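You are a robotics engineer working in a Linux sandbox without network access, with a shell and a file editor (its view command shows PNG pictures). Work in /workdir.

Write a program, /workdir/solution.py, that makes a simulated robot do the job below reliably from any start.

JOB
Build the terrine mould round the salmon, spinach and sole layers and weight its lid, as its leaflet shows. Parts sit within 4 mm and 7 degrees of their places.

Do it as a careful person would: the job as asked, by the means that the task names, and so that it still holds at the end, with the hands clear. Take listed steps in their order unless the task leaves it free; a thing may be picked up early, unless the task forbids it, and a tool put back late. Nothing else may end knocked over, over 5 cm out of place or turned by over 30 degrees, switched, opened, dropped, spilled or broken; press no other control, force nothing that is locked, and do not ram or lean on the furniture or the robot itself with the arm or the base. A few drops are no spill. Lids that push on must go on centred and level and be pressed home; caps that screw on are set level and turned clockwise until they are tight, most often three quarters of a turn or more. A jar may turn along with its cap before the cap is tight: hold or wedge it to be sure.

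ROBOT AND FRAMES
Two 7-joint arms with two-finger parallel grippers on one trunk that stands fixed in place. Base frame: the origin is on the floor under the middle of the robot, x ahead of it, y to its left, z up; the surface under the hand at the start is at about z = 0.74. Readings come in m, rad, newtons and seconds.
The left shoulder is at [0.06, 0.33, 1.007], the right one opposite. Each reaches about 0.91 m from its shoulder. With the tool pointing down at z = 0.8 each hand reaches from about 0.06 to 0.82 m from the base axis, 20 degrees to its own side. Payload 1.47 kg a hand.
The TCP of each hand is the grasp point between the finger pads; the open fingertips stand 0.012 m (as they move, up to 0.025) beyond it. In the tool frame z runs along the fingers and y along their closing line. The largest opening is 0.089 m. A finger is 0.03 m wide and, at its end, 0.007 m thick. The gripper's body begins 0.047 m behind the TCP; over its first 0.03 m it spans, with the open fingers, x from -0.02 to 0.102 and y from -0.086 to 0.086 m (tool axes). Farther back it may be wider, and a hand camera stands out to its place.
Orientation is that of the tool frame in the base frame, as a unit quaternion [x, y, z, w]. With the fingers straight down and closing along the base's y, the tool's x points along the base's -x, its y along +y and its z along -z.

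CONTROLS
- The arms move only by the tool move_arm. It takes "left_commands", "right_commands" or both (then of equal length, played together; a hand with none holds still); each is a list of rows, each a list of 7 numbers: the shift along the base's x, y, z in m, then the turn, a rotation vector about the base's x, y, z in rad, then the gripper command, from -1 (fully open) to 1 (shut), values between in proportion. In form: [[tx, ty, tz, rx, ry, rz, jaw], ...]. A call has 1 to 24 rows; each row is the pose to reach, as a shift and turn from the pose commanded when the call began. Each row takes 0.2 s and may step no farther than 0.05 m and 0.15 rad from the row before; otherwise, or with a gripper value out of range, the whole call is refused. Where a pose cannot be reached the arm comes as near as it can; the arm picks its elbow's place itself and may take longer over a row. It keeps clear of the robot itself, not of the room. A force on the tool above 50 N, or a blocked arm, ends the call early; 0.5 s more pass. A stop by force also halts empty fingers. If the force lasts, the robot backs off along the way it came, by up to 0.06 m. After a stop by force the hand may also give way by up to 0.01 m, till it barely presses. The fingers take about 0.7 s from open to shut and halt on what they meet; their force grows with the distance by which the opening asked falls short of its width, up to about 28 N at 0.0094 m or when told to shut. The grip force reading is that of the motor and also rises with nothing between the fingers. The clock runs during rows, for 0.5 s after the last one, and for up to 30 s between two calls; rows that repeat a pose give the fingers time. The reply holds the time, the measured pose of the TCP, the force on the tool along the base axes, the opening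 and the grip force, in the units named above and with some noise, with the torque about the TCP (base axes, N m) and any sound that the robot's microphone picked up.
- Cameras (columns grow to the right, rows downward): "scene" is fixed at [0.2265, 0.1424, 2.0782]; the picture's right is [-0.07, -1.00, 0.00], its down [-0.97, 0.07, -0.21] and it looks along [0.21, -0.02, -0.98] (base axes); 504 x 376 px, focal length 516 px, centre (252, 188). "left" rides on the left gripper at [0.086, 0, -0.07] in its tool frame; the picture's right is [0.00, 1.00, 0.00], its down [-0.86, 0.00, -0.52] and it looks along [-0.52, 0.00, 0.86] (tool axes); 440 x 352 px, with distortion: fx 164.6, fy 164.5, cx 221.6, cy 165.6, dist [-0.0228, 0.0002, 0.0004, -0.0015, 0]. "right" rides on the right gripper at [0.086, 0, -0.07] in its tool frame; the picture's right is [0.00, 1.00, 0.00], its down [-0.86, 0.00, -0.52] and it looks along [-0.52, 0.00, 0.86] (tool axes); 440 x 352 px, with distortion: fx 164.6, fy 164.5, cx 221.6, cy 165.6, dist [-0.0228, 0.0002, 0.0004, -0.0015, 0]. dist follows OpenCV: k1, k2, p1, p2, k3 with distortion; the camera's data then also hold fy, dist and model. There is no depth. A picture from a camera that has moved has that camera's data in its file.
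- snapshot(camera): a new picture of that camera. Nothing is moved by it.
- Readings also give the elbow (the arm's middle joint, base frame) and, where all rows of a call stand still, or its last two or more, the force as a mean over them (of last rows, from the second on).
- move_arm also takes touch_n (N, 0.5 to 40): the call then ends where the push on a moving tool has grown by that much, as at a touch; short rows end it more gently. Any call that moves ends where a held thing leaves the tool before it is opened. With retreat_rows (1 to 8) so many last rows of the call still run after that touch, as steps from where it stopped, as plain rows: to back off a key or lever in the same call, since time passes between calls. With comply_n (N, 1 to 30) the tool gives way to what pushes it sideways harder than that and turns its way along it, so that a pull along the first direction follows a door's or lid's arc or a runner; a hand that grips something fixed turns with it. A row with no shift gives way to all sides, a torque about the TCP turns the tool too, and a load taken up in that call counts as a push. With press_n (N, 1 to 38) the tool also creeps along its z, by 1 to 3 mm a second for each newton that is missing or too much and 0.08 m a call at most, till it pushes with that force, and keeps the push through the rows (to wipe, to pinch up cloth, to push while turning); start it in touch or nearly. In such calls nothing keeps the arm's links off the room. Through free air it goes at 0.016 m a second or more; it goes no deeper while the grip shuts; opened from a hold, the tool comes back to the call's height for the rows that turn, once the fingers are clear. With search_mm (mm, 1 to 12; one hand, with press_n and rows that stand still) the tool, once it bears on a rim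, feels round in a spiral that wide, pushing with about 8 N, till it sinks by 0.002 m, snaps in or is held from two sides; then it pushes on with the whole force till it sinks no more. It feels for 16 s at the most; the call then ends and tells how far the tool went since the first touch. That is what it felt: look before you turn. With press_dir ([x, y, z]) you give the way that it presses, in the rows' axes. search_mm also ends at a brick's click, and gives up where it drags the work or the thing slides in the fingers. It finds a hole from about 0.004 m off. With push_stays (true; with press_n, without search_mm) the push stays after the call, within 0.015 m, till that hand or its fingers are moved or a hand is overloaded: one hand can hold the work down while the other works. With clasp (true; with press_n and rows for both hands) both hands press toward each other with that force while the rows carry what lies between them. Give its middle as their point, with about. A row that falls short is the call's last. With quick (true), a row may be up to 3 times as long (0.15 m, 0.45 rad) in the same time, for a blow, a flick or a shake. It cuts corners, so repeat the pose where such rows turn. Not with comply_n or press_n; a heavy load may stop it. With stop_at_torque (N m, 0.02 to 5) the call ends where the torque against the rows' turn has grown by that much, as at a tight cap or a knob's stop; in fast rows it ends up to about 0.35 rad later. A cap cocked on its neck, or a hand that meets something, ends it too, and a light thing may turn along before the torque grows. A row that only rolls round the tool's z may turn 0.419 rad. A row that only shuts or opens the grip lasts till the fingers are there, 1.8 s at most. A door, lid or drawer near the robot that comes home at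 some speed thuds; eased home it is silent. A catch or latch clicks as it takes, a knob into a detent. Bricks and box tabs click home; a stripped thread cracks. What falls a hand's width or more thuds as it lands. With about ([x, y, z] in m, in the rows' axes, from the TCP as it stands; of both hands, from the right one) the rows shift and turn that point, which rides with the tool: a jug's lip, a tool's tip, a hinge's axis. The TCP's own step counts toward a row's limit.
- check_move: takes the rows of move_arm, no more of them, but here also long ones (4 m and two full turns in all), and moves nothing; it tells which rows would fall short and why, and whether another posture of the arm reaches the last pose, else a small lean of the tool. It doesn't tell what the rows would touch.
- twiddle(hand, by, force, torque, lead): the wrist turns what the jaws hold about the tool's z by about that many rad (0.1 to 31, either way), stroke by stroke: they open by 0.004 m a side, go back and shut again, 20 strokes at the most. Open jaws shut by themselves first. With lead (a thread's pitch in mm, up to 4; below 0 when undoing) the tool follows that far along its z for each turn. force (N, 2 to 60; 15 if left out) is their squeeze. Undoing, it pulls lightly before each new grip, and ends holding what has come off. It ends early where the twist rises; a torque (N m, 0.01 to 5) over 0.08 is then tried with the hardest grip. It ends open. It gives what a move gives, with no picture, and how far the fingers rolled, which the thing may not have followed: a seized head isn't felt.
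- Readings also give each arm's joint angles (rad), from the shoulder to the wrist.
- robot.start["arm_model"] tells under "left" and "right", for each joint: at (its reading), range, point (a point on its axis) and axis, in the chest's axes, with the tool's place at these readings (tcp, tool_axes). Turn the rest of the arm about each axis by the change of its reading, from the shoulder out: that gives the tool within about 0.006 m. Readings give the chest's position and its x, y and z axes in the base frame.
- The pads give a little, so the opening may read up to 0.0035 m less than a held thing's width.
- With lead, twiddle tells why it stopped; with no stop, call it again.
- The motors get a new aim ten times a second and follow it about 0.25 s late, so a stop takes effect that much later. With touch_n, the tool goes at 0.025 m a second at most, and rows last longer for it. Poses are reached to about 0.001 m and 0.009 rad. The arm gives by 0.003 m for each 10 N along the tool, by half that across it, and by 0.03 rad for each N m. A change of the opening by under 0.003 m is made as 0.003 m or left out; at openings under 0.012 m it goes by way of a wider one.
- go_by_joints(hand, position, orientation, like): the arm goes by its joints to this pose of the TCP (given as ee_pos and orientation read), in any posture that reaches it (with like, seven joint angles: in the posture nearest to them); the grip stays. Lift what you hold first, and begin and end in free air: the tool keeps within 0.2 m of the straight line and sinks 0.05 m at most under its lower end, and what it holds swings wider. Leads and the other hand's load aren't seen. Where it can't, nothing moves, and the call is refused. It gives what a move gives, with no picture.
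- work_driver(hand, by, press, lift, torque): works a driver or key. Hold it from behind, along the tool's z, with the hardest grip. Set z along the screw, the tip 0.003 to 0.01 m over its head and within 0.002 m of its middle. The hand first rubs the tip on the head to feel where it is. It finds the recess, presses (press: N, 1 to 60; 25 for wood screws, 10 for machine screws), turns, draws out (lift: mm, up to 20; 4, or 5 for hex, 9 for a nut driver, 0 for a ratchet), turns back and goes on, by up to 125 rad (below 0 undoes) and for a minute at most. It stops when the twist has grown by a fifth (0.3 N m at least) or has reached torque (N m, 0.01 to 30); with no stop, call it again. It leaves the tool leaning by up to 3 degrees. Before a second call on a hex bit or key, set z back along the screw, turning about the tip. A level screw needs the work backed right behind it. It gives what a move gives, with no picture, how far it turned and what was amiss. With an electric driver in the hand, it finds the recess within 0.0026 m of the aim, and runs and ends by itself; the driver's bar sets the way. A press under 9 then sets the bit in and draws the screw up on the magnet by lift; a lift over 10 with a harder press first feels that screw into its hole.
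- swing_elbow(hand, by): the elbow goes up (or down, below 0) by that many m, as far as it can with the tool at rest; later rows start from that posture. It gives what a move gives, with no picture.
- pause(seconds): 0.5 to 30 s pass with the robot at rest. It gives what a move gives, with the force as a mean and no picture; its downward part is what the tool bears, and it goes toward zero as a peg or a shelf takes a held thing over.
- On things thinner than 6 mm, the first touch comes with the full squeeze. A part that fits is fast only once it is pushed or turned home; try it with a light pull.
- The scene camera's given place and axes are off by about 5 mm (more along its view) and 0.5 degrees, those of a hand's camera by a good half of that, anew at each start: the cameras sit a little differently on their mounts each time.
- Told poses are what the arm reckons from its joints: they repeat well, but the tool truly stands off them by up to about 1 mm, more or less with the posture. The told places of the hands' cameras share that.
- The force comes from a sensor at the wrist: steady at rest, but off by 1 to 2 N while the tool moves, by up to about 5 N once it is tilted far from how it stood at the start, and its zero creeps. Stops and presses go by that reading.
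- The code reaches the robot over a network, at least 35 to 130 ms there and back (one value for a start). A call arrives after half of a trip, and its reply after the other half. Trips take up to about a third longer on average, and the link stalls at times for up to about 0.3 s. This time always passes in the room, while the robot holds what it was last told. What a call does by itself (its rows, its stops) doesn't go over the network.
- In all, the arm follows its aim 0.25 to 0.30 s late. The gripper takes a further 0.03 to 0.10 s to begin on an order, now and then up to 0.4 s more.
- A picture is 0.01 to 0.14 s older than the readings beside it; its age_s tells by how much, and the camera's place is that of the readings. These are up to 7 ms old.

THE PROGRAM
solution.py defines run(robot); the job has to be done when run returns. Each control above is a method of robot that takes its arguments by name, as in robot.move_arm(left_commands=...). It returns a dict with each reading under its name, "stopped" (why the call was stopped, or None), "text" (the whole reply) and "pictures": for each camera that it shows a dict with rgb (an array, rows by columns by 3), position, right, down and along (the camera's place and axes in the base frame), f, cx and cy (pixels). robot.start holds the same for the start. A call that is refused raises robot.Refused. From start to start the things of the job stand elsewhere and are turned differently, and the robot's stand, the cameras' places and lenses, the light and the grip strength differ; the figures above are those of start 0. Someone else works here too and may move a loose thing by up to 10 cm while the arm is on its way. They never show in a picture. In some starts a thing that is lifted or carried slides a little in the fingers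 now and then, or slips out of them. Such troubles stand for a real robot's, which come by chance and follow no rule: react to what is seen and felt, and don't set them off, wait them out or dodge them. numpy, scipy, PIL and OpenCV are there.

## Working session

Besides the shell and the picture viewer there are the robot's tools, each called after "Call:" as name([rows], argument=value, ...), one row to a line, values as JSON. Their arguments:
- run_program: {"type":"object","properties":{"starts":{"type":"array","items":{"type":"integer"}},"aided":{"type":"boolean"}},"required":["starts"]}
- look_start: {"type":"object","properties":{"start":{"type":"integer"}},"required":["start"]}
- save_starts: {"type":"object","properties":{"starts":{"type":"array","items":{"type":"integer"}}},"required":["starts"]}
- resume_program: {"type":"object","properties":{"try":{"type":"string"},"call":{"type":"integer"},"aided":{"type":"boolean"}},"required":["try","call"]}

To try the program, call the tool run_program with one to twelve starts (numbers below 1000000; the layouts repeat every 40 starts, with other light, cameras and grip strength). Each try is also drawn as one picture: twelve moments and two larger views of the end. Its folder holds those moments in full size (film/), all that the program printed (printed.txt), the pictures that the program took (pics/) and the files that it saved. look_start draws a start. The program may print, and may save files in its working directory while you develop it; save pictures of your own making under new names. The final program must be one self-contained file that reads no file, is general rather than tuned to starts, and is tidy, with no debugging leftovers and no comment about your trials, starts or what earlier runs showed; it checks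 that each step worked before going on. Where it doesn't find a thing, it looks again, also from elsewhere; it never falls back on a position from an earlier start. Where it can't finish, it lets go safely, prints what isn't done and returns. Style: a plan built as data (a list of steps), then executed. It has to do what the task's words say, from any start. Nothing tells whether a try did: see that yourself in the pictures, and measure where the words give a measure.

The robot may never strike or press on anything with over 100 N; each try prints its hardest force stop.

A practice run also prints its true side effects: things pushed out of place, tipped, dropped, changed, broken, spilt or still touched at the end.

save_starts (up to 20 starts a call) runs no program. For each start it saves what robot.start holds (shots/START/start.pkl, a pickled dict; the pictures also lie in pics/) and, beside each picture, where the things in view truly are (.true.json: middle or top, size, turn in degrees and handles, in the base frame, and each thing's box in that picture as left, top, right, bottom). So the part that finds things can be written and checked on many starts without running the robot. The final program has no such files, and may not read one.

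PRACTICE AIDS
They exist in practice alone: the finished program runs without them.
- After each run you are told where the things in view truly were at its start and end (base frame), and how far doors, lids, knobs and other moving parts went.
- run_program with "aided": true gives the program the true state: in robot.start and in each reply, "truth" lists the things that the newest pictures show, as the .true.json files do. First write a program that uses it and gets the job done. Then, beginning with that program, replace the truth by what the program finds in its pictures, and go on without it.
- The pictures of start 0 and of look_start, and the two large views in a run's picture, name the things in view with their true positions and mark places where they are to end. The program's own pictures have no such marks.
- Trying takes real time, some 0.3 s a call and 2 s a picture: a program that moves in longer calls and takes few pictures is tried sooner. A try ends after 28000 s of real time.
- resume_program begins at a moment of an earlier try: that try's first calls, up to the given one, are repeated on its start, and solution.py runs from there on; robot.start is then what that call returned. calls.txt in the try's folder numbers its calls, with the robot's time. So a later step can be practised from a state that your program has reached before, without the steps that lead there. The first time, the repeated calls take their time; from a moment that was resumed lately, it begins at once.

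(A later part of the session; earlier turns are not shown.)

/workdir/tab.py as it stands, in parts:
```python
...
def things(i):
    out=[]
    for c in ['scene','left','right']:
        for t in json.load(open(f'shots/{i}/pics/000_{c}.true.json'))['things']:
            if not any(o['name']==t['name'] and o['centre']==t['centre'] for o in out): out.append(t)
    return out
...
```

Call:
run_program(starts=[0], aided=true)

```text
start 0: the program ran to its end; ended at 36 s after 31 calls; force stops 0; side effects: none; picture: runs/004_start0/film.png
truly, at the start (base frame, m): mould base middle [0.581, 0.084, 0.749], turned -94.0 degrees; long wall middle [0.608, 0.348, 0.785], turned -102.0 degrees; end wall middle [0.57, 0.402, 0.785], turned -102.0 degrees; wall clamp middle [0.429, 0.221, 0.757], turned -28.0 degrees; long wall middle [0.655, 0.339, 0.785], turned -102.0 degrees; end wall middle [0.552, 0.314, 0.785], turned -102.0 degrees; wall clamp middle [0.493, 0.288, 0.761], turned 179.0 degrees; salmon layer middle [0.553, -0.154, 0.752], turned -82.0 degrees; spinach layer middle [0.63, -0.143, 0.752], turned -82.0 degrees; sole layer middle [0.476, -0.166, 0.752], turned -82.0 degrees; press lid middle [0.445, 0.064, 0.759], turned -83.0 degrees; press weight middle [0.689, 0.167, 0.755], turned -133.0 degrees; press weight middle [0.702, 0.099, 0.755], turned 13.0 degrees; draining rack middle [0.585, 0.353, 0.75], turned -102.0 degrees; fillet tray middle [0.553, -0.154, 0.744], turned -82.0 degrees; wire rack middle [0.456, 0.59, 0.755], turned -90.0 degrees
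truly, at the end (base frame, m): mould base middle [0.581, 0.084, 0.749], turned -94.0 degrees; long wall middle [0.553, 0.332, 0.785], turned -108.0 degrees; wall clamp middle [0.429, 0.221, 0.757], turned -28.0 degrees; long wall middle [0.597, 0.314, 0.785], turned -108.0 degrees; end wall middle [0.49, 0.305, 0.785], turned -108.0 degrees; wall clamp middle [0.458, 0.289, 0.759], turned -68.0 degrees; salmon layer middle [0.553, -0.154, 0.752], turned -82.0 degrees; spinach layer middle [0.63, -0.143, 0.752], turned -82.0 degrees; sole layer middle [0.476, -0.166, 0.752], turned -82.0 degrees; press lid middle [0.445, 0.064, 0.759], turned -83.0 degrees; press weight middle [0.689, 0.167, 0.755], turned -133.0 degrees; press weight middle [0.702, 0.099, 0.755], turned 13.0 degrees; fish terrine leaflet middle [0.888, 0.038, 0.873], turned -100.0 degrees; draining rack middle [0.53, 0.339, 0.75], turned -108.0 degrees
left go [0.35 0.45 1.  ] err [-0.7  0.1  0.1] [0.004 0.    0.002] None t 2.0 []
clock: 2.0
left_ee_pos: [0.3493, 0.4501, 1.0001]
left_orientation: [-0.001, 1.0, 0.002, 0.0]
left_contact_force: [0.0, -0.1, 0.0]
left_moment: [0.02, -0.01, 0.0]
left_grip_width: 0.0888
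left_gripper_force: 0.1
left_joint angles: [0.829, -1.009, -0.848, 2.402, -0.691, 1.555, -2.84]
left_elbow: [-0.0661, 0.5261, 1.193]
right_ee_pos: [0.4466, -0.1209, 1.0235]
right_orientation: [0.0, 1.0, 0.0, 0.0]
right_contact_force: [0.2, -0.1, -0.1]
right_moment: [0.0, 0.02, -0.01]
right_grip_width: 0.0888
right_gripper_force: 0.0
right_joint angles: [0.74, -0.134, -0.23, 2.021, -0.031, 1.251, -2.62]
right_elbow: [0.077, -0.3311, 1.3038]
left joints allow a turn about the tool's z of: [0.873, -6.283]
chest position: [-0.0002, -0.0002, 1.0071]
chest axes: [[1.0, 0.0001, 0.0], [-0.0001, 1.0, 0.0], [0.0, 0.0, 1.0]]
right go [ 0.35 -0.35  1.  ] err [-0.2  0.1  0.2] [0.002 0.    0.   ] None t 4.2 []
right go [0.5634 0.084  0.8511] err [-0.2  0.2 -0.1] [0. 0. 0.] None t 7.8 []
taken
right go [0.6181 0.084  0.7957] err [-31.   -0.2  30.7] [-0.0014 -0.3025  0.0025] None t 9.2 []
right go [0.6182 0.15   0.7757] err [-31.7 -60.6  48.1] [ 0.     -0.3045  0.    ] None t 10.2 []
right go [0.5722 0.0688 0.8511] err [-32.2 -60.7  49.2] [ 0.2644 -0.1488 -0.0004] None t 13.0 []
right go [0.4625 0.064  0.8234] err [-32.3 -60.5  48.6] [-0.0005 -0.3098 -0.004 ] None t 15.5 []
right go [ 0.5622 -0.154   0.8522] err [-31.9 -60.6  49. ] [ 0.0037 -0.3058 -0.0025] None t 17.8 []
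right go [ 0.35 -0.35  1.  ] err [-32.2 -60.2  49.2] [ 0.002  -0.3053  0.002 ] None t 20.5 []
left go [0.5824 0.35   0.9011] err [0.4 0.2 0.1] [0.004 0.    0.002] None t 22.7 []
left go [0.6464 0.3423 0.8457] err [-3.4  0.5  2.3] [-0.0057 -0.0242  0.0107] None t 24.6 []
left go [0.6515 0.2622 0.8157] err [-3.4 15.7 15.5] [ 0.0167 -0.0392  0.0145] None t 26.1 []
left go [0.4398 0.2148 0.8346] err [-5.4 12.9  7.5] [-0.0129 -0.0292  0.0088] None t 28.4 []
left go [0.6998 0.1248 0.8346] err [-4.3 13.5  7.4] [-0.0137 -0.0249  0.0109] None t 30.9 []
left go [0.6  0.15 1.05] err [-5.1 12.5  7.6] [-0.002 -0.034  0.012] None t 33.0 []
left go [0.8126 0.155  0.9669] err [-10.9  13.8   8.7] [-0.0069 -0.0211  0.0098] None t 34.8 []
left go [0.8026 0.005  0.9669] err [ -2.2 154.6   8.3] [-0.0034 -0.0272  0.0123] None t 35.7 []
```

View /workdir/runs/004_start0/film.png

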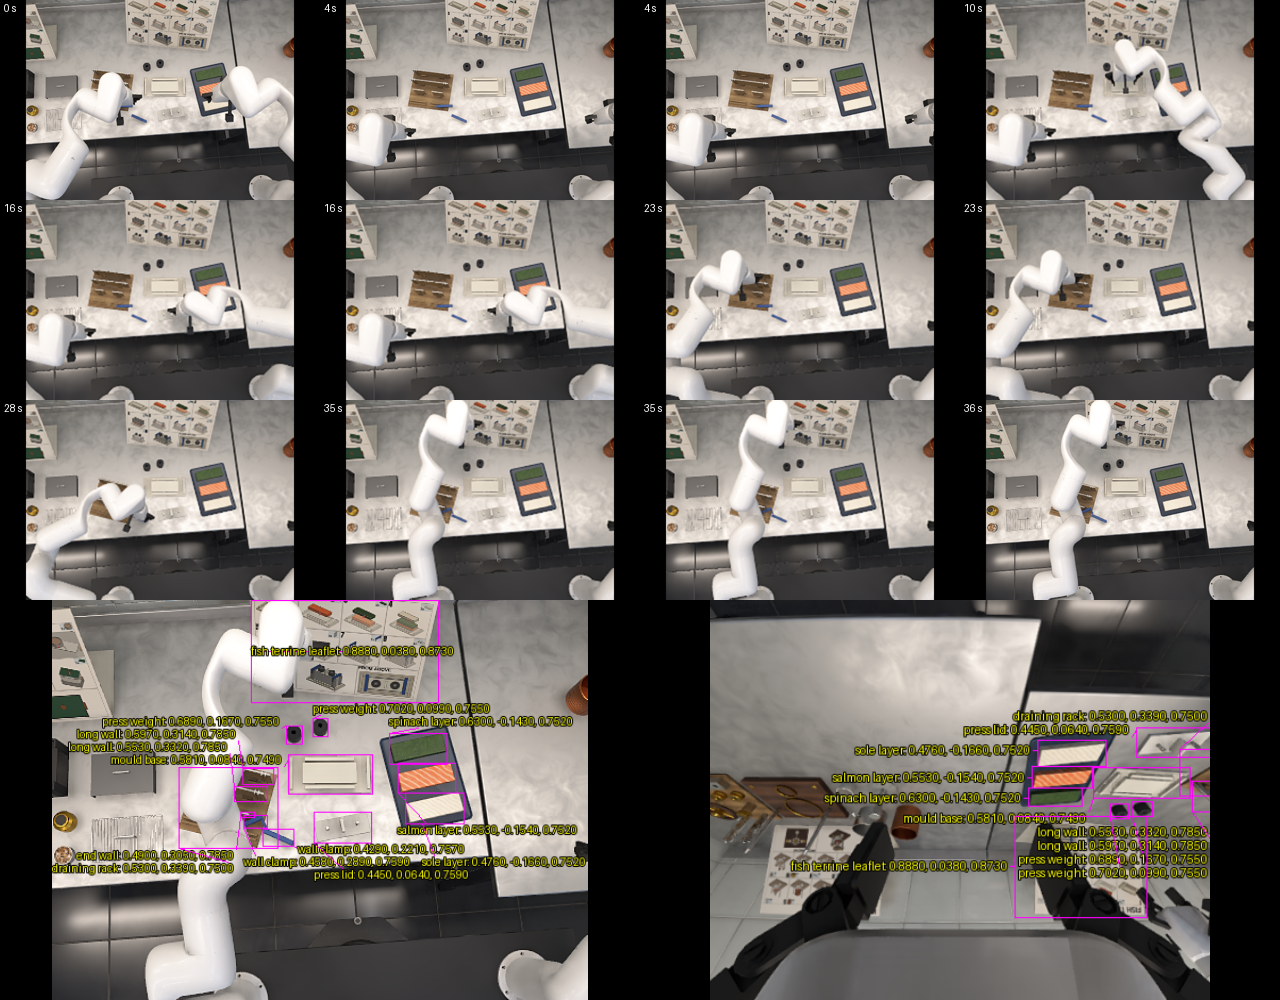

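```bash
cd /workdir; ls -R runs/004_start0 | head -80; cat runs/004_start0/calls.txt | head -40; cat > mont.py <<'E'
import sys,cv2,numpy as np
def mont(files,out,scale=2,cols=2):
    ims=[cv2.resize(cv2.imread(f) if isinstance(f,str) else f,None,fx=scale,fy=scale,interpolation=cv2.INTER_CUBIC) for f in files]
    h=max(i.shape[0] for i in ims); w=max(i.shape[1] for i in ims)
    ims=[cv2.copyMakeBorder(i,0,h-i.shape[0],0,w-i.shape[1],0) for i in ims]
    while len(ims)%cols: ims.append(np.zeros_like(ims[0]))
    cv2.imwrite(out,np.vstack([np.hstack(ims[j:j+cols]) for j in range(0,len(ims),cols)]))
if __name__=='__main__':
    mont(sys.argv[4:],sys.argv[1],float(sys.argv[2]),int(sys.argv[3]))
E
```

```text
runs/004_start0:
calls.txt
film
film.png
pics
printed.txt
shots.pkl
solution.py

runs/004_start0/film:
00_0s.png
01_4s.png
02_4s.png
03_10s.png
04_16s.png
05_16s.png
06_23s.png
07_23s.png
08_28s.png
09_35s.png
10_35s.png
11_36s.png

runs/004_start0/pics:
000_left.json
000_left.png
000_right.json
000_right.png
000_scene.json
000_scene.png
003_scene.json
003_scene.png
005_right.json
005_right.png
007_right.json
007_right.png
010_right.json
010_right.png
012_right.json
012_right.png
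015_right.json
015_right.png
017_right.json
017_right.png
021_left.json
021_left.png
023_left.json
023_left.png
025_left.json
025_left.png
028_left.json
028_left.png
030_left.json
030_left.png
034_left.json
034_left.png
036_left.json
036_left.png
1 2.0 s move_arm
2 4.2 s move_arm
3 4.3 s snapshot
4 7.8 s move_arm
5 7.9 s snapshot
6 9.2 s move_arm
7 9.2 s snapshot
8 10.2 s move_arm
9 10.2 s snapshot
10 13.0 s move_arm
11 13.1 s snapshot
12 15.5 s move_arm
13 15.6 s snapshot
14 17.8 s move_arm
15 17.9 s snapshot
16 20.5 s move_arm
17 22.7 s move_arm
18 22.8 s snapshot
19 24.6 s move_arm
20 24.7 s snapshot
21 26.1 s move_arm
22 26.1 s snapshot
23 28.4 s move_arm
24 28.5 s snapshot
25 30.9 s move_arm
26 30.9 s snapshot
27 33.0 s move_arm
28 34.8 s move_arm
29 34.9 s snapshot
30 35.7 s move_arm
31 35.8 s snapshot
```

```bash
cd /workdir; P=runs/004_start0/pics; python3 mont.py v/a.png 2 2 $P/005_right.png $P/007_right.png $P/012_right.png $P/015_right.png; python3 mont.py v/b.png 2 2 $P/021_left.png $P/023_left.png $P/028_left.png $P/030_left.png;  python3 mont.py v/c.png 2 2 $P/034_left.png $P/036_left.png $P/025_left.png $P/017_right.png
```

```text
(no output)
```

View /workdir/v/a.png

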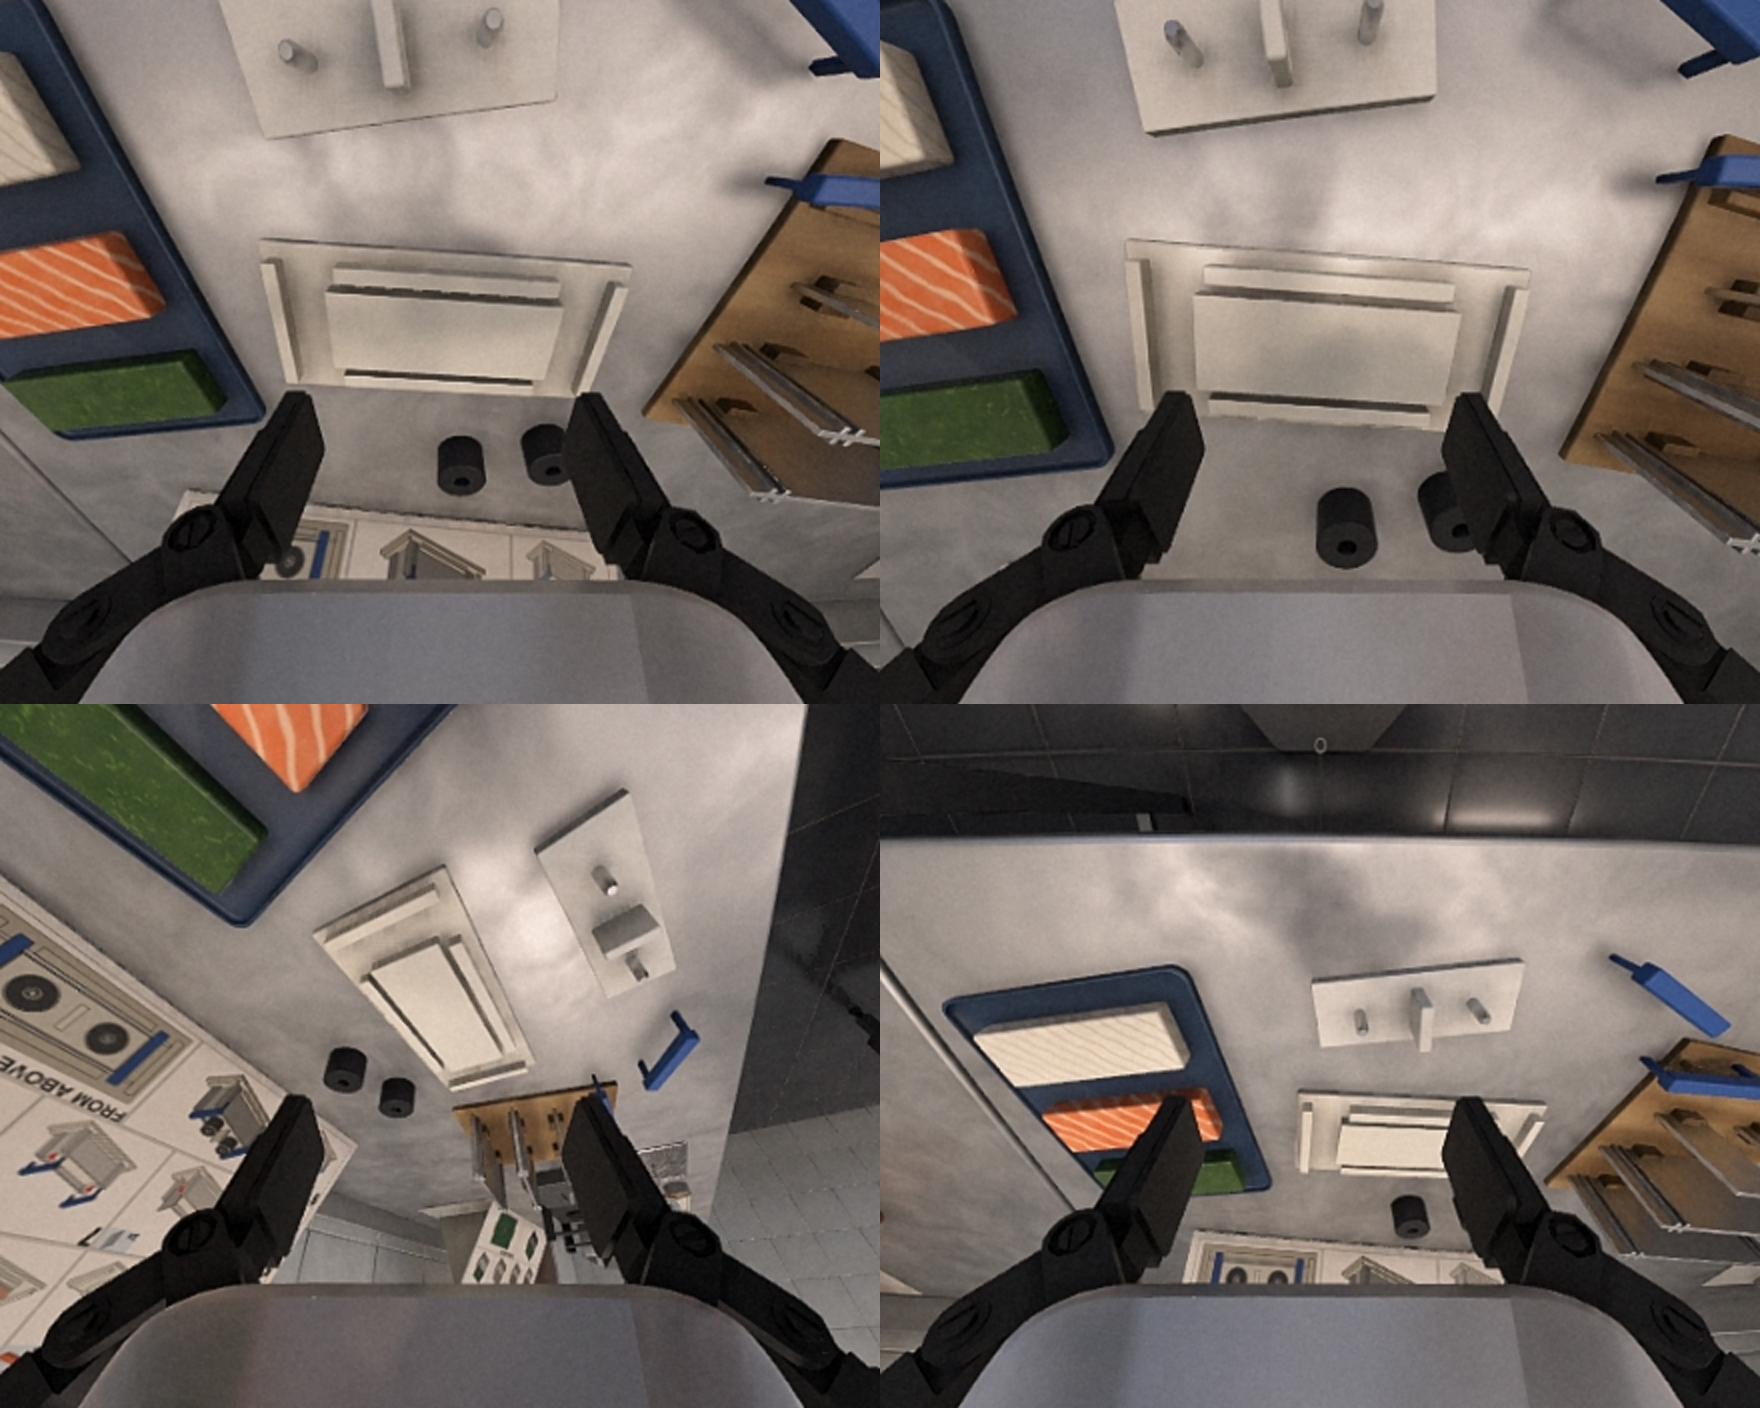

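View /workdir/v/b.png

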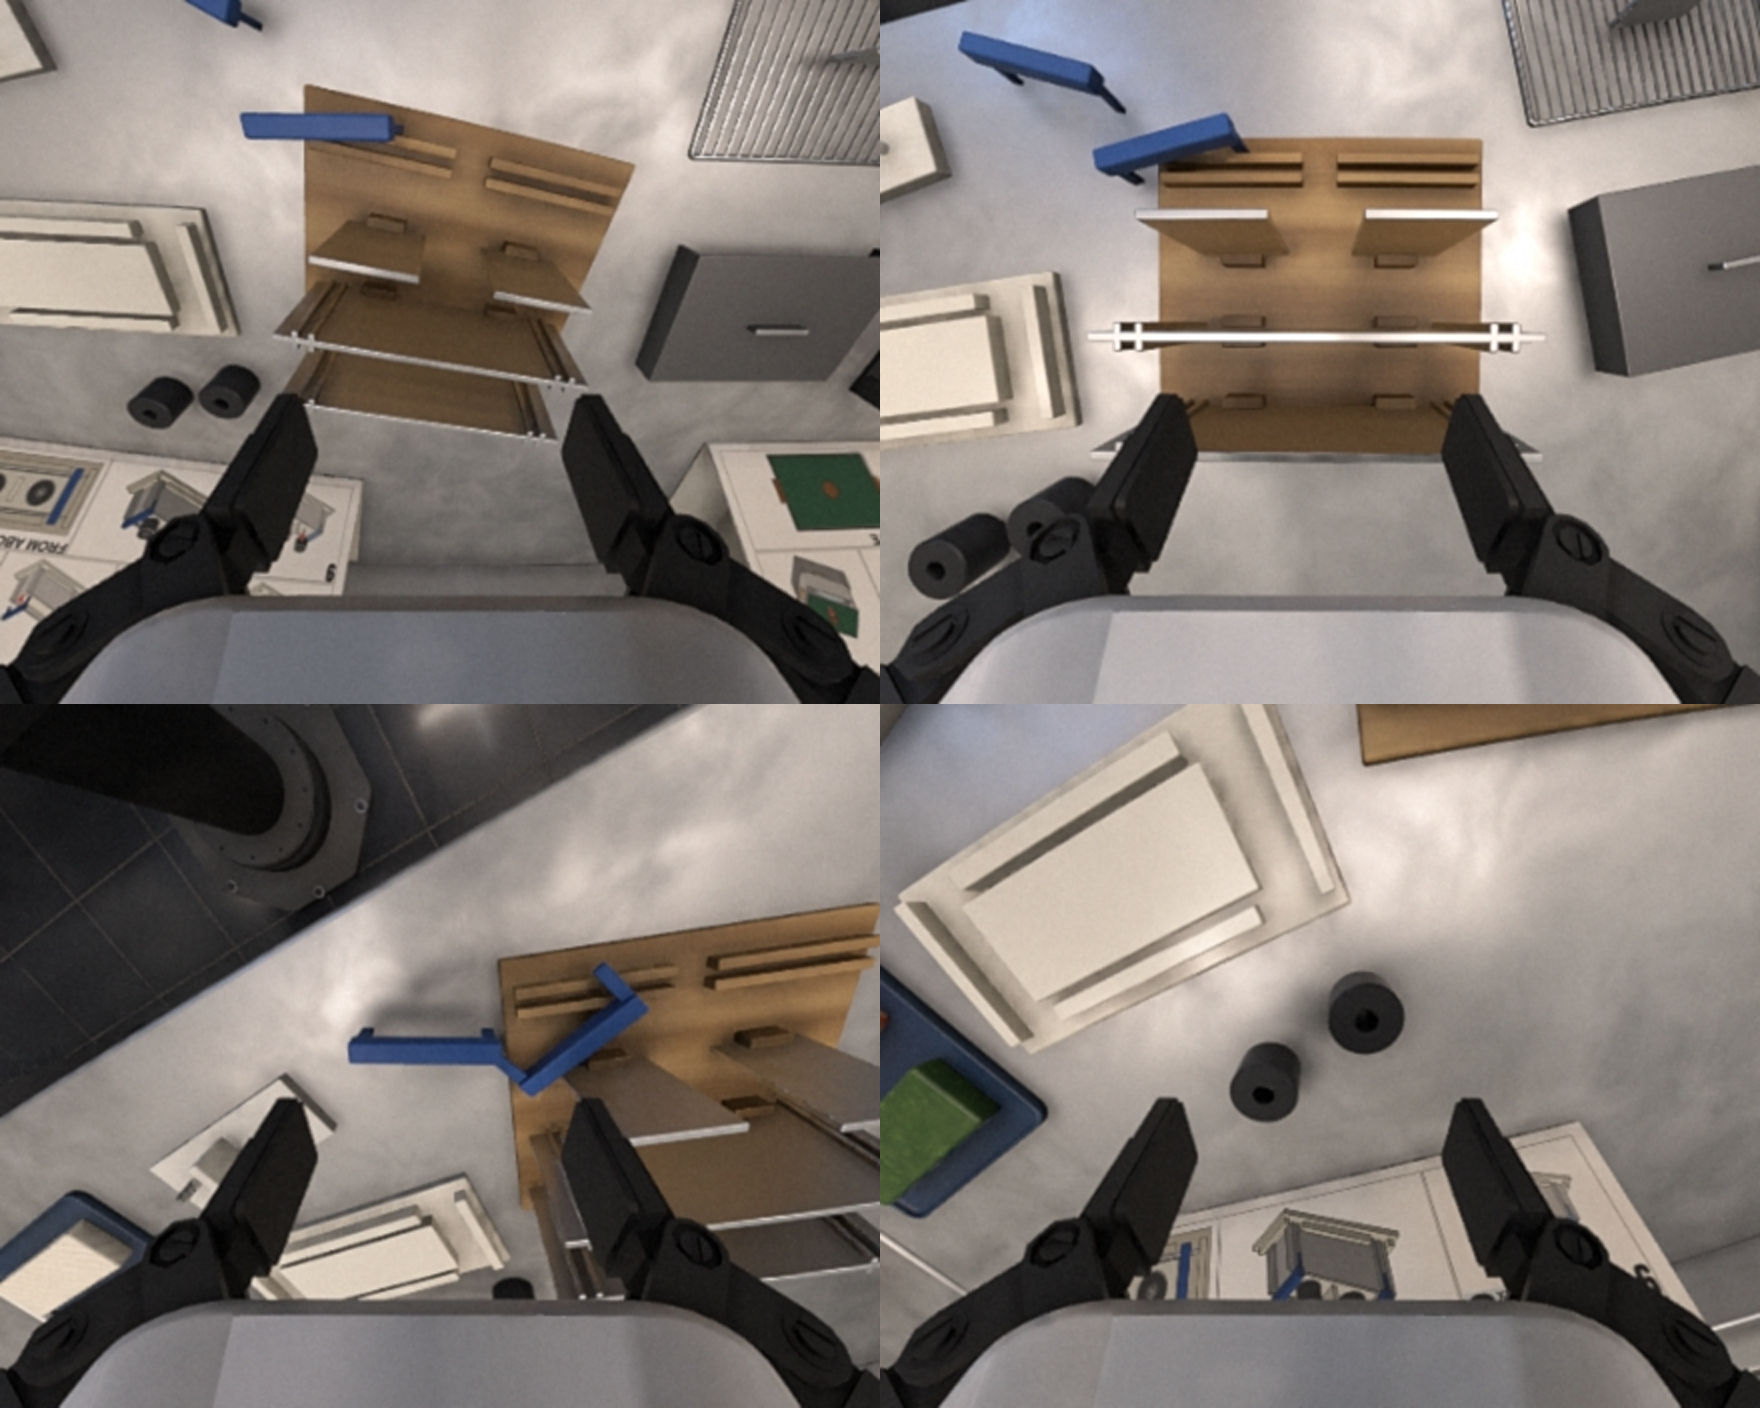

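View /workdir/v/c.png

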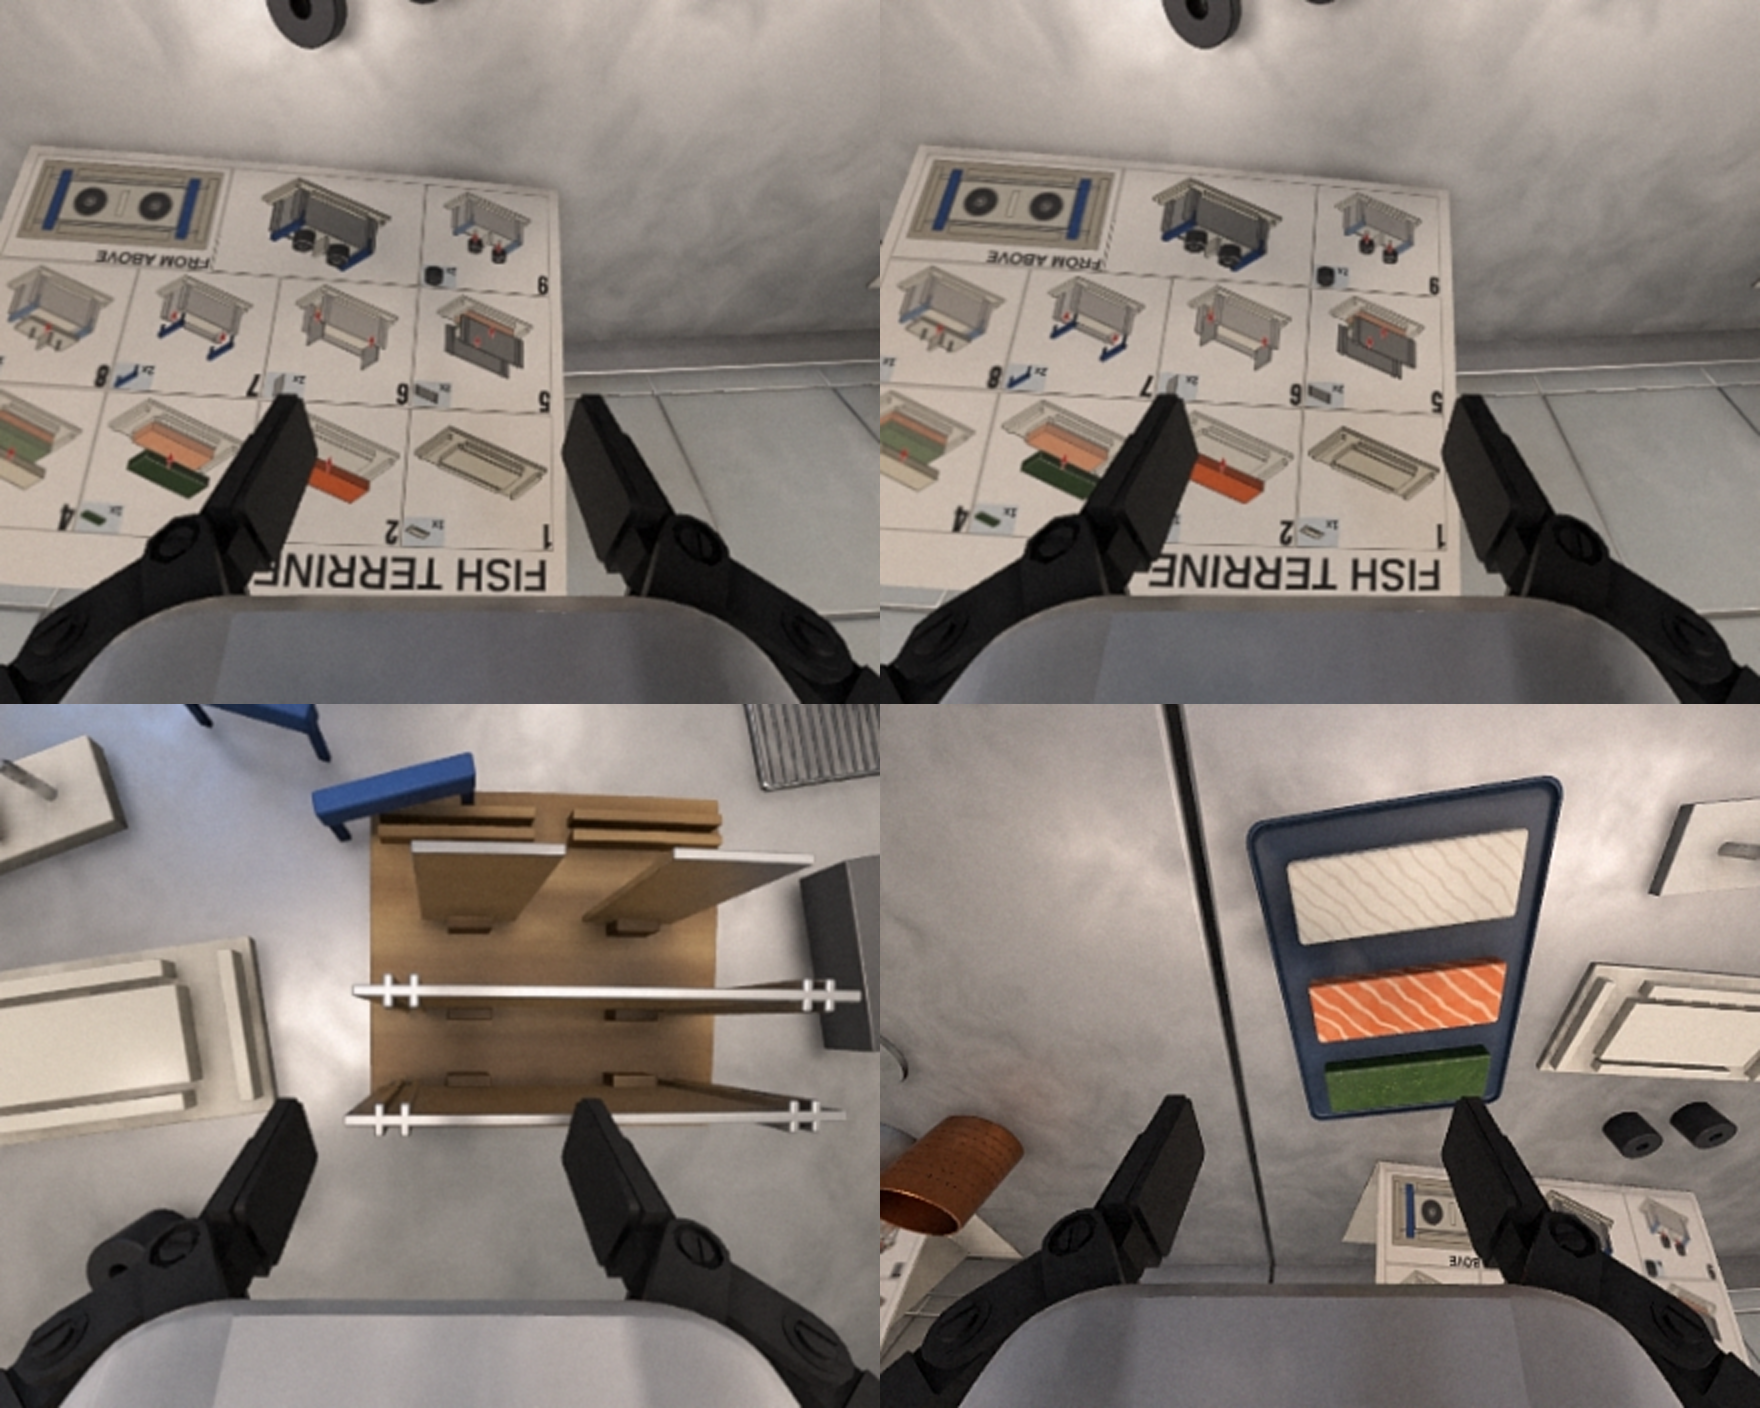

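```bash
cd /workdir; python3 - <<'E'
import pickle,numpy as np
d=pickle.load(open('shots/0/start.pkl','rb'))
for s in ('left','right'):
    m=d['arm_model'][s]; P=np.array(m['point']); A=np.array(m['axis']); t=np.array(m['tcp'])
    print(s,np.linalg.norm(P[3]-P[1]),np.linalg.norm(P[5]-P[3]),t-P[5])
from tab import things
S={'L':np.array([.06,.33,1.007]),'R':np.array([.06,-.33,1.007])}
def margin(arm,p,z):
    w=p-0.2468*z; v=w-S[arm]; u=v-(v@z)*z; u/=np.linalg.norm(u)
    return 0.649-np.linalg.norm(v-0.076*u)
def need(arm,pts,yaws):
    # least tilt about the closing axis (same at all points, either sense of each yaw)
    for t in range(0,50,5):
        for sg in (1,-1):
            ok=True
            for p,y in zip(pts,yaws):
                if y is None:
                    v=p-S[arm]; y=np.arctan2(v[1],v[0])
                ok&=max(margin(arm,p+[0,0,dz],np.array([s2*np.cos(y)*np.sin(np.radians(t)),s2*np.sin(y)*np.sin(np.radians(t)),-np.cos(np.radians(t))])) for s2 in (1,-1) for dz in [0.06])>0.008
            if ok: return t
    return 99
for i in range(40):
    T=things(i); b=[t for t in T if t['name']=='mould base'][0]; by=np.radians(b['yaw']); bc=np.array(b['centre']); ax=np.array([np.cos(by),np.sin(by),0]); ay=np.array([-ax[1],ax[0],0])
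    s=f'{i:2d} '
    for t in T:
        n=t['name']; c=np.array(t['centre']); y=np.radians(t['yaw'])
        if n=='long wall': tg=[bc+ay*k*0.028+[0,0,0.06] for k in (1,-1)]; c[2]=0.81; ys=(y,by)
        elif n=='end wall': tg=[bc+ax*k*0.073+[0,0,0.06] for k in (1,-1)]; c[2]=0.81; ys=(y,by+np.pi/2)
        elif n=='wall clamp': tg=[bc+ax*k*0.073+[0,0,0.08] for k in (1,-1)]; c[2]=0.775; ys=(y+np.pi/2,by+np.pi/2)
        elif n=='press weight': tg=[bc+ax*k*0.038+[0,0,0.09] for k in (1,-1)]; c[2]=0.77; ys=(None,None)
        elif n=='press lid': tg=[bc+[0,0,0.09]]; c[2]=0.775; ys=(y+np.pi/2,by+np.pi/2)
        elif 'layer' in n: tg=[bc+[0,0,0.03]]; ys=(y,by)
        else: continue
        r=[min((need(a,[c,g],ys),a) for a in 'LR') for g in tg]
        if max(x[0] for x in r)>0: s+=f"{n.split()[0][:2]}{n.split()[1][:2]}:"+'/'.join(f'{a}{t}' for t,a in r)+' '
    print(s)
E
```

```text
left 0.29766203990431833 0.35113270995451273 [ 0.0665 -0.0359 -0.247 ]
right 0.2976652650209628 0.35111089416308344 [ 0.0659  0.038  -0.2468]
 0 
 1 prwe:L10/L0 prwe:R5/L0 
 2 lowa:R5/R5 enwa:L0/L99 wacl:L20/L99 lowa:R10/L10 enwa:L0/L99 wacl:L0/L99 prwe:R10/R10 prwe:R0/R5 
 3 
 4 lowa:L5/R20 enwa:L0/R20 lowa:L5/L25 prli:L25 prwe:R10/R10 
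 5 
 6 
 7 lowa:R5/L5 enwa:R5/L0 lowa:R20/L5 prwe:R5/R5 prwe:R15/R15 
 8 wacl:R30/R30 prwe:R15/R15 
 9 
10 
11 prwe:L5/L0 
12 lowa:L0/R10 enwa:L0/R15 wacl:L0/R5 lowa:L0/L15 prwe:L15/L15 prwe:R10/R10 
13 enwa:L5/L0 wacl:L5/L0 prwe:L10/L10 prwe:R5/R5 
14 enwa:L0/L20 wacl:L5/L25 enwa:L0/R10 wacl:L0/R10 
15 prwe:L10/L10 
16 lowa:L15/L0 enwa:R15/L0 wacl:L20/L0 lowa:L15/L0 prwe:R10/R10 
17 
18 
19 
20 lowa:L5/L0 enwa:L10/L0 wacl:L10/L0 lowa:L5/L0 enwa:L10/L0 prwe:L15/L15 prwe:L25/L25 
21 lowa:L99/L0 lowa:L99/L0 sala:R5 spla:R5 sola:R5 prwe:L25/L25 prwe:R30/R30 
22 prwe:L5/L5 prwe:R5/R5 
23 
24 prwe:L20/L20 prwe:L10/L10 
25 enwa:L5/L0 enwa:L5/L0 prwe:L5/L5 prwe:L20/L20 
26 lowa:L10/L0 enwa:L10/L0 lowa:L10/L0 enwa:L10/L0 wacl:L10/L0 sala:R5 spla:R5 sola:R5 prwe:L10/L10 prwe:L15/L15 
27 
28 
29 
30 lowa:L5/L0 enwa:L10/L0 wacl:L10/L0 lowa:L5/L0 enwa:L10/L0 wacl:L10/L0 prwe:R5/R5 
31 prwe:R5/R5 
32 prwe:L5/L5 
33 lowa:R5/R5 enwa:R5/L0 wacl:L99/L0 lowa:L15/L15 prwe:L25/L10 prwe:R15/L15 
34 
35 
36 prwe:L15/L15 
37 prwe:R10/R10 prwe:L20/L20 
38 
39 lowa:L35/L10 enwa:R20/L5 lowa:L35/L10 prwe:R15/R15 
```

```bash
cd /workdir; cat > explore_lib.py <<'E'
import numpy as np, pickle
from scipy.spatial.transform import Rotation as Rot
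DOWN=np.diag([-1.,1.,-1.])
def Rz(a): return Rot.from_rotvec([0,0,a]).as_matrix()
def Ry(a): return Rot.from_rotvec([0,a,0]).as_matrix()
def Rx(a): return Rot.from_rotvec([a,0,0]).as_matrix()
def TR(yaw,pitch=0): return Rz(np.radians(yaw))@Ry(np.radians(pitch))@DOWN
class Arm:
    def __init__(s,robot,name):
        s.r=robot; s.n=name; s.last=robot.start; s.jaw=-1.
    def meas(s):
        return np.array(s.last[s.n+'_ee_pos']),Rot.from_quat(s.last[s.n+'_orientation']).as_matrix()
    def go(s,p,R=None,jaw=None,step=0.04,hold=1,**kw):
        p0,R0=s.meas()
        if R is None: R=R0
        if jaw is not None: s.jaw=jaw
        d=np.array(p)-p0; w=Rot.from_matrix(R@R0.T).as_rotvec()
        n=max(1,int(np.ceil(max(np.linalg.norm(d)/step,np.linalg.norm(w)/0.14))))
        if n+hold>24:
            s.go(p0+d/2,Rot.from_rotvec(w/2).as_matrix()@R0,step=step,hold=0,**kw); return s.go(p,R,step=step,hold=hold,**kw)
        rows=[[*(d*k/n),*(w*k/n),s.jaw] for k in range(1,n+1)]
        rows+=[rows[-1]]*hold
        s.last=s.r.move_arm(**{s.n+'_commands':[[float(x) for x in r] for r in rows]},**kw)
        mp,mR=s.meas()
        print(s.n,'go',np.round(p,4),'err',np.round((mp-p)*1e3,1),np.round(Rot.from_matrix(mR@R.T).as_rotvec(),4),s.last['stopped'],'t',s.last['clock'],'w',s.last[s.n+'_grip_width'],s.last[s.n+'_gripper_force'],s.last[s.n+'_contact_force'],s.last[s.n+'_joint angles'],[k for k in s.last if k not in s.r.start])
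        return s.last
def truth(robot,name):
    out=[]
    for t in robot.start['truth']:
        if t['name']==name: out.append(t)
    return out
E
cat explore_lib.py > solution.py; cat >> solution.py <<'E'
def run(robot):
    L=Arm(robot,'left'); R=Arm(robot,'right')
    print(robot.start['truth'])
    shots=[]
    def snap(a,tag):
        r=robot.snapshot(camera=a.n); shots.append((tag,a.n,r['pictures'][a.n],a.last[a.n+'_grip_width']))
    def over(a,xy,z,yaw,tag,ahead=0.03,jaw=None):
        Rm=TR(yaw)
        p=np.array([xy[0],xy[1],z])-Rm@np.array([0.086-ahead,0,0])
        p0,_=a.meas()
        if p0[2]<0.865: a.go([p0[0],p0[1],0.87])
        if z<0.865: a.go([p[0],p[1],0.87],Rm)
        a.go(p,Rm,jaw=jaw); a.go(p,Rm); snap(a,tag)
    L.go([0.35,0.45,1.0],DOWN)
    R.go([0.35,-0.35,1.0],DOWN)
    robot.snapshot(camera='scene')
    B=np.array([0.58,-0.01])
    over(R,B,0.86,0,'base')
    over(R,B,0.80,0,'base',ahead=0.04)
    over(R,B+[0,0.07],0.785,0,'base',ahead=0.05)
    over(R,B+[0,-0.07],0.785,0,'base',ahead=0.05)
    over(R,B,0.80,-90,'base',ahead=0.06)
    over(R,B,0.86,-90,'base',ahead=0.06)
    over(R,B,0.80,-180,'base',ahead=0.06)
    over(R,[0.43,-0.08],0.82,-180,'lid',ahead=0.06)
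    over(R,[0.43,-0.08],0.82,-100,'lid',ahead=0.06)
    over(R,[0.43,-0.08],0.82,-10,'lid',ahead=0.06)
    over(R,[0.67,-0.25],0.80,-30,'weight',ahead=0.05)
    over(R,[0.67,-0.25],0.80,-30,'weight',ahead=0.0)
    over(R,[0.50,-0.27],0.83,-30,'layers',ahead=0.05)
    over(R,[0.50,-0.27],0.83,-90,'layers',ahead=0.05)
    over(R,[0.50,-0.27],0.90,-90,'layers',ahead=0.05,jaw=1)
    over(R,[0.50,-0.27],0.90,-90,'layers',ahead=0.05,jaw=0)
    R.go([0.35,-0.35,1.0],DOWN,jaw=-1)
    K=np.array([0.50,0.21])
    over(L,K,0.90,0,'rack',ahead=0.04)
    over(L,K+[0.024,0.06],0.845,0,'rack',ahead=0.0)
    over(L,K+[0.024,-0.06],0.845,0,'rack',ahead=0.0)
    over(L,K+[0.024,0],0.85,90,'rack',ahead=0.086)
    over(L,K+[0.024,0],0.90,90,'rack',ahead=0.04)
    over(L,K+[0.024,0],0.88,170,'rack',ahead=0.04)
    over(L,[0.42,0.06],0.80,144,'clamp',ahead=0.06)
    over(L,[0.42,0.06],0.80,54,'clamp',ahead=0.06)
    over(L,[0.42,0.06],0.80,54,'clamp',ahead=0.02)
    over(L,B,0.86,90,'base',ahead=0.06)
    over(L,B,0.81,90,'base',ahead=0.06)
    over(L,B,0.81,0,'base',ahead=0.05)
    print(robot.check_move(left_commands=[[0.3,-0.2,0,0,0,0,-1]]))
    print(robot.check_move(left_commands=[[0.0,0.1,0,0,0,0,-1],[0.0,0.1,0,0,0,-2,-1]]))
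    pickle.dump(shots,open('shots.pkl','wb'))
E
```

```text
(no output)
```

Call:
run_program(starts=[6], aided=true)

```text
start 6: the program ran to its end; ended at 146 s after 135 calls; force stops 0; side effects: none; picture: runs/005_start6/film.png
truly, at the start (base frame, m): mould base middle [0.577, -0.014, 0.749], turned -91.0 degrees; long wall middle [0.52, 0.215, 0.785], turned -90.0 degrees; end wall middle [0.472, 0.26, 0.785], turned -90.0 degrees; wall clamp middle [0.343, 0.205, 0.757], turned -140.0 degrees; long wall middle [0.568, 0.215, 0.785], turned -90.0 degrees; end wall middle [0.472, 0.17, 0.785], turned -90.0 degrees; wall clamp middle [0.423, 0.059, 0.757], turned -126.0 degrees; salmon layer middle [0.497, -0.273, 0.752], turned -87.0 degrees; spinach layer middle [0.575, -0.268, 0.752], turned -87.0 degrees; sole layer middle [0.419, -0.277, 0.752], turned -87.0 degrees; press lid middle [0.43, -0.083, 0.759], turned -10.0 degrees; press weight middle [0.667, 0.242, 0.755], turned -98.0 degrees; press weight middle [0.669, -0.246, 0.755], turned -16.0 degrees; draining rack middle [0.496, 0.215, 0.75], turned -90.0 degrees; fillet tray middle [0.497, -0.273, 0.744], turned -87.0 degrees; wire rack middle [0.406, 0.49, 0.755], turned -90.0 degrees
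truly, at the end (base frame, m): mould base middle [0.577, -0.014, 0.749], turned -91.0 degrees; long wall middle [0.52, 0.215, 0.785], turned -90.0 degrees; end wall middle [0.472, 0.26, 0.785], turned -90.0 degrees; wall clamp middle [0.343, 0.205, 0.757], turned -140.0 degrees; long wall middle [0.568, 0.215, 0.785], turned -90.0 degrees; end wall middle [0.472, 0.17, 0.785], turned -90.0 degrees; wall clamp middle [0.423, 0.059, 0.757], turned -126.0 degrees; salmon layer middle [0.497, -0.273, 0.752], turned -87.0 degrees; spinach layer middle [0.575, -0.268, 0.752], turned -87.0 degrees; sole layer middle [0.419, -0.277, 0.752], turned -87.0 degrees; press lid middle [0.43, -0.083, 0.759], turned -10.0 degrees; press weight middle [0.667, 0.242, 0.755], turned -98.0 degrees; press weight middle [0.669, -0.246, 0.755], turned -16.0 degrees; fish terrine leaflet middle [0.832, -0.051, 0.873], turned -84.0 degrees; draining rack middle [0.496, 0.215, 0.75], turned -90.0 degrees; fillet tray middle [0.497, -0.273, 0.744], turned -87.0 degrees
es the last pose)', 'left hand would fall short': 'row 2 (row 2: joint 7 at its end (1 is at the shoulder); short by 0.0 m and 1.03 rad; another posture of the arm reaches the last pose)', 'truth': [{'name': 'mould base', 'centre': [0.577, -0.014, 0.749], 'size': [0.21, 0.1, 0.018], 'yaw': -91.0, 'tilt': 0, 'foot_top_z': [0.74, 0.758]}, {'name': 'long wall', 'centre': [0.52, 0.215, 0.785], 'size': [0.182, 0.012, 0.074], 'yaw': -90.0, 'tilt': 0, 'foot_top_z': [0.748, 0.822]}, {'name': 'end wall', 'centre': [0.472, 0.26, 0.785], 'size': [0.052, 0.004, 0.074], 'yaw': -90.0, 'tilt': 0, 'foot_top_z': [0.748, 0.822]}, {'name': 'wall clamp', 'centre': [0.343, 0.205, 0.757], 'size': [0.012, 0.078, 0.034], 'yaw': -140.0, 'tilt': 0, 'foot_top_z':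 [0.74, 0.774]}, {'name': 'long wall', 'centre': [0.568, 0.215, 0.785], 'size': [0.182, 0.012, 0.074], 'yaw': -90.0, 'tilt': 0, 'foot_top_z': [0.748, 0.822]}, {'name': 'end wall', 'centre': [0.472, 0.17, 0.785], 'size': [0.052, 0.004, 0.074], 'yaw': -90.0, 'tilt': 0, 'foot_top_z': [0.748, 0.822]}, {'name': 'wall clamp', 'centre': [0.423, 0.059, 0.757], 'size': [0.012, 0.078, 0.034], 'yaw': -126.0, 'tilt': 0, 'foot_top_z': [0.74, 0.774]}, {'name': 'salmon layer', 'centre': [0.497, -0.273, 0.752], 'size': [0.136, 0.048, 0.017], 'yaw': -87.0, 'tilt': 0, 'foot_top_z': [0.744, 0.761]}, {'name': 'spinach layer', 'centre': [0.575, -0.268, 0.752], 'size': [0.136, 0.048, 0.017], 'yaw': -87.0, 'tilt': 0, 'foot_top_z': [0.744, 0.761]}, {'name': 'sole layer', 'centre': [0.419, -0.277, 0.752], 'size': [0.136, 0.048, 0.017], 'yaw': -87.0, 'tilt': 0, 'foot_top_z': [0.744, 0.761]}, {'name': 'press lid', 'centre': [0.43, -0.083, 0.759], 'size': [0.133, 0.05, 0.038], 'yaw': -10.0, 'tilt': 0, 'foot_top_z': [0.74, 0.778]}, {'name': 'press weight', 'centre': [0.667, 0.242, 0.755], 'size': [0.038, 0.038, 0.03], 'yaw': -98.0, 'tilt': 0, 'foot_top_z': [0.74, 0.77]}, {'name': 'press weight', 'centre': [0.669, -0.246, 0.755], 'size': [0.038, 0.038, 0.03], 'yaw': -16.0, 'tilt': 0, 'foot_top_z': [0.74, 0.77]}, {'name': 'fish terrine leaflet', 'centre': [0.832, -0.051, 0.873], 'size': [0.42, 0.193, 0.265], 'yaw': -84.0, 'tilt': 0, 'foot_top_z': [0.74, 1.005]}, {'name': 'draining rack', 'centre': [0.496, 0.215, 0.75], 'size': [0.2, 0.19, 0.02], 'yaw': -90.0, 'tilt': 0, 'foot_top_z': [0.74, 0.76]}, {'name': 'fillet tray', 'centre': [0.497, -0.273, 0.744], 'size': [0.18, 0.25, 0.009], 'yaw': -87.0, 'tilt': 0, 'foot_top_z': [0.74, 0.749]}], 'pictures': {}}
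```

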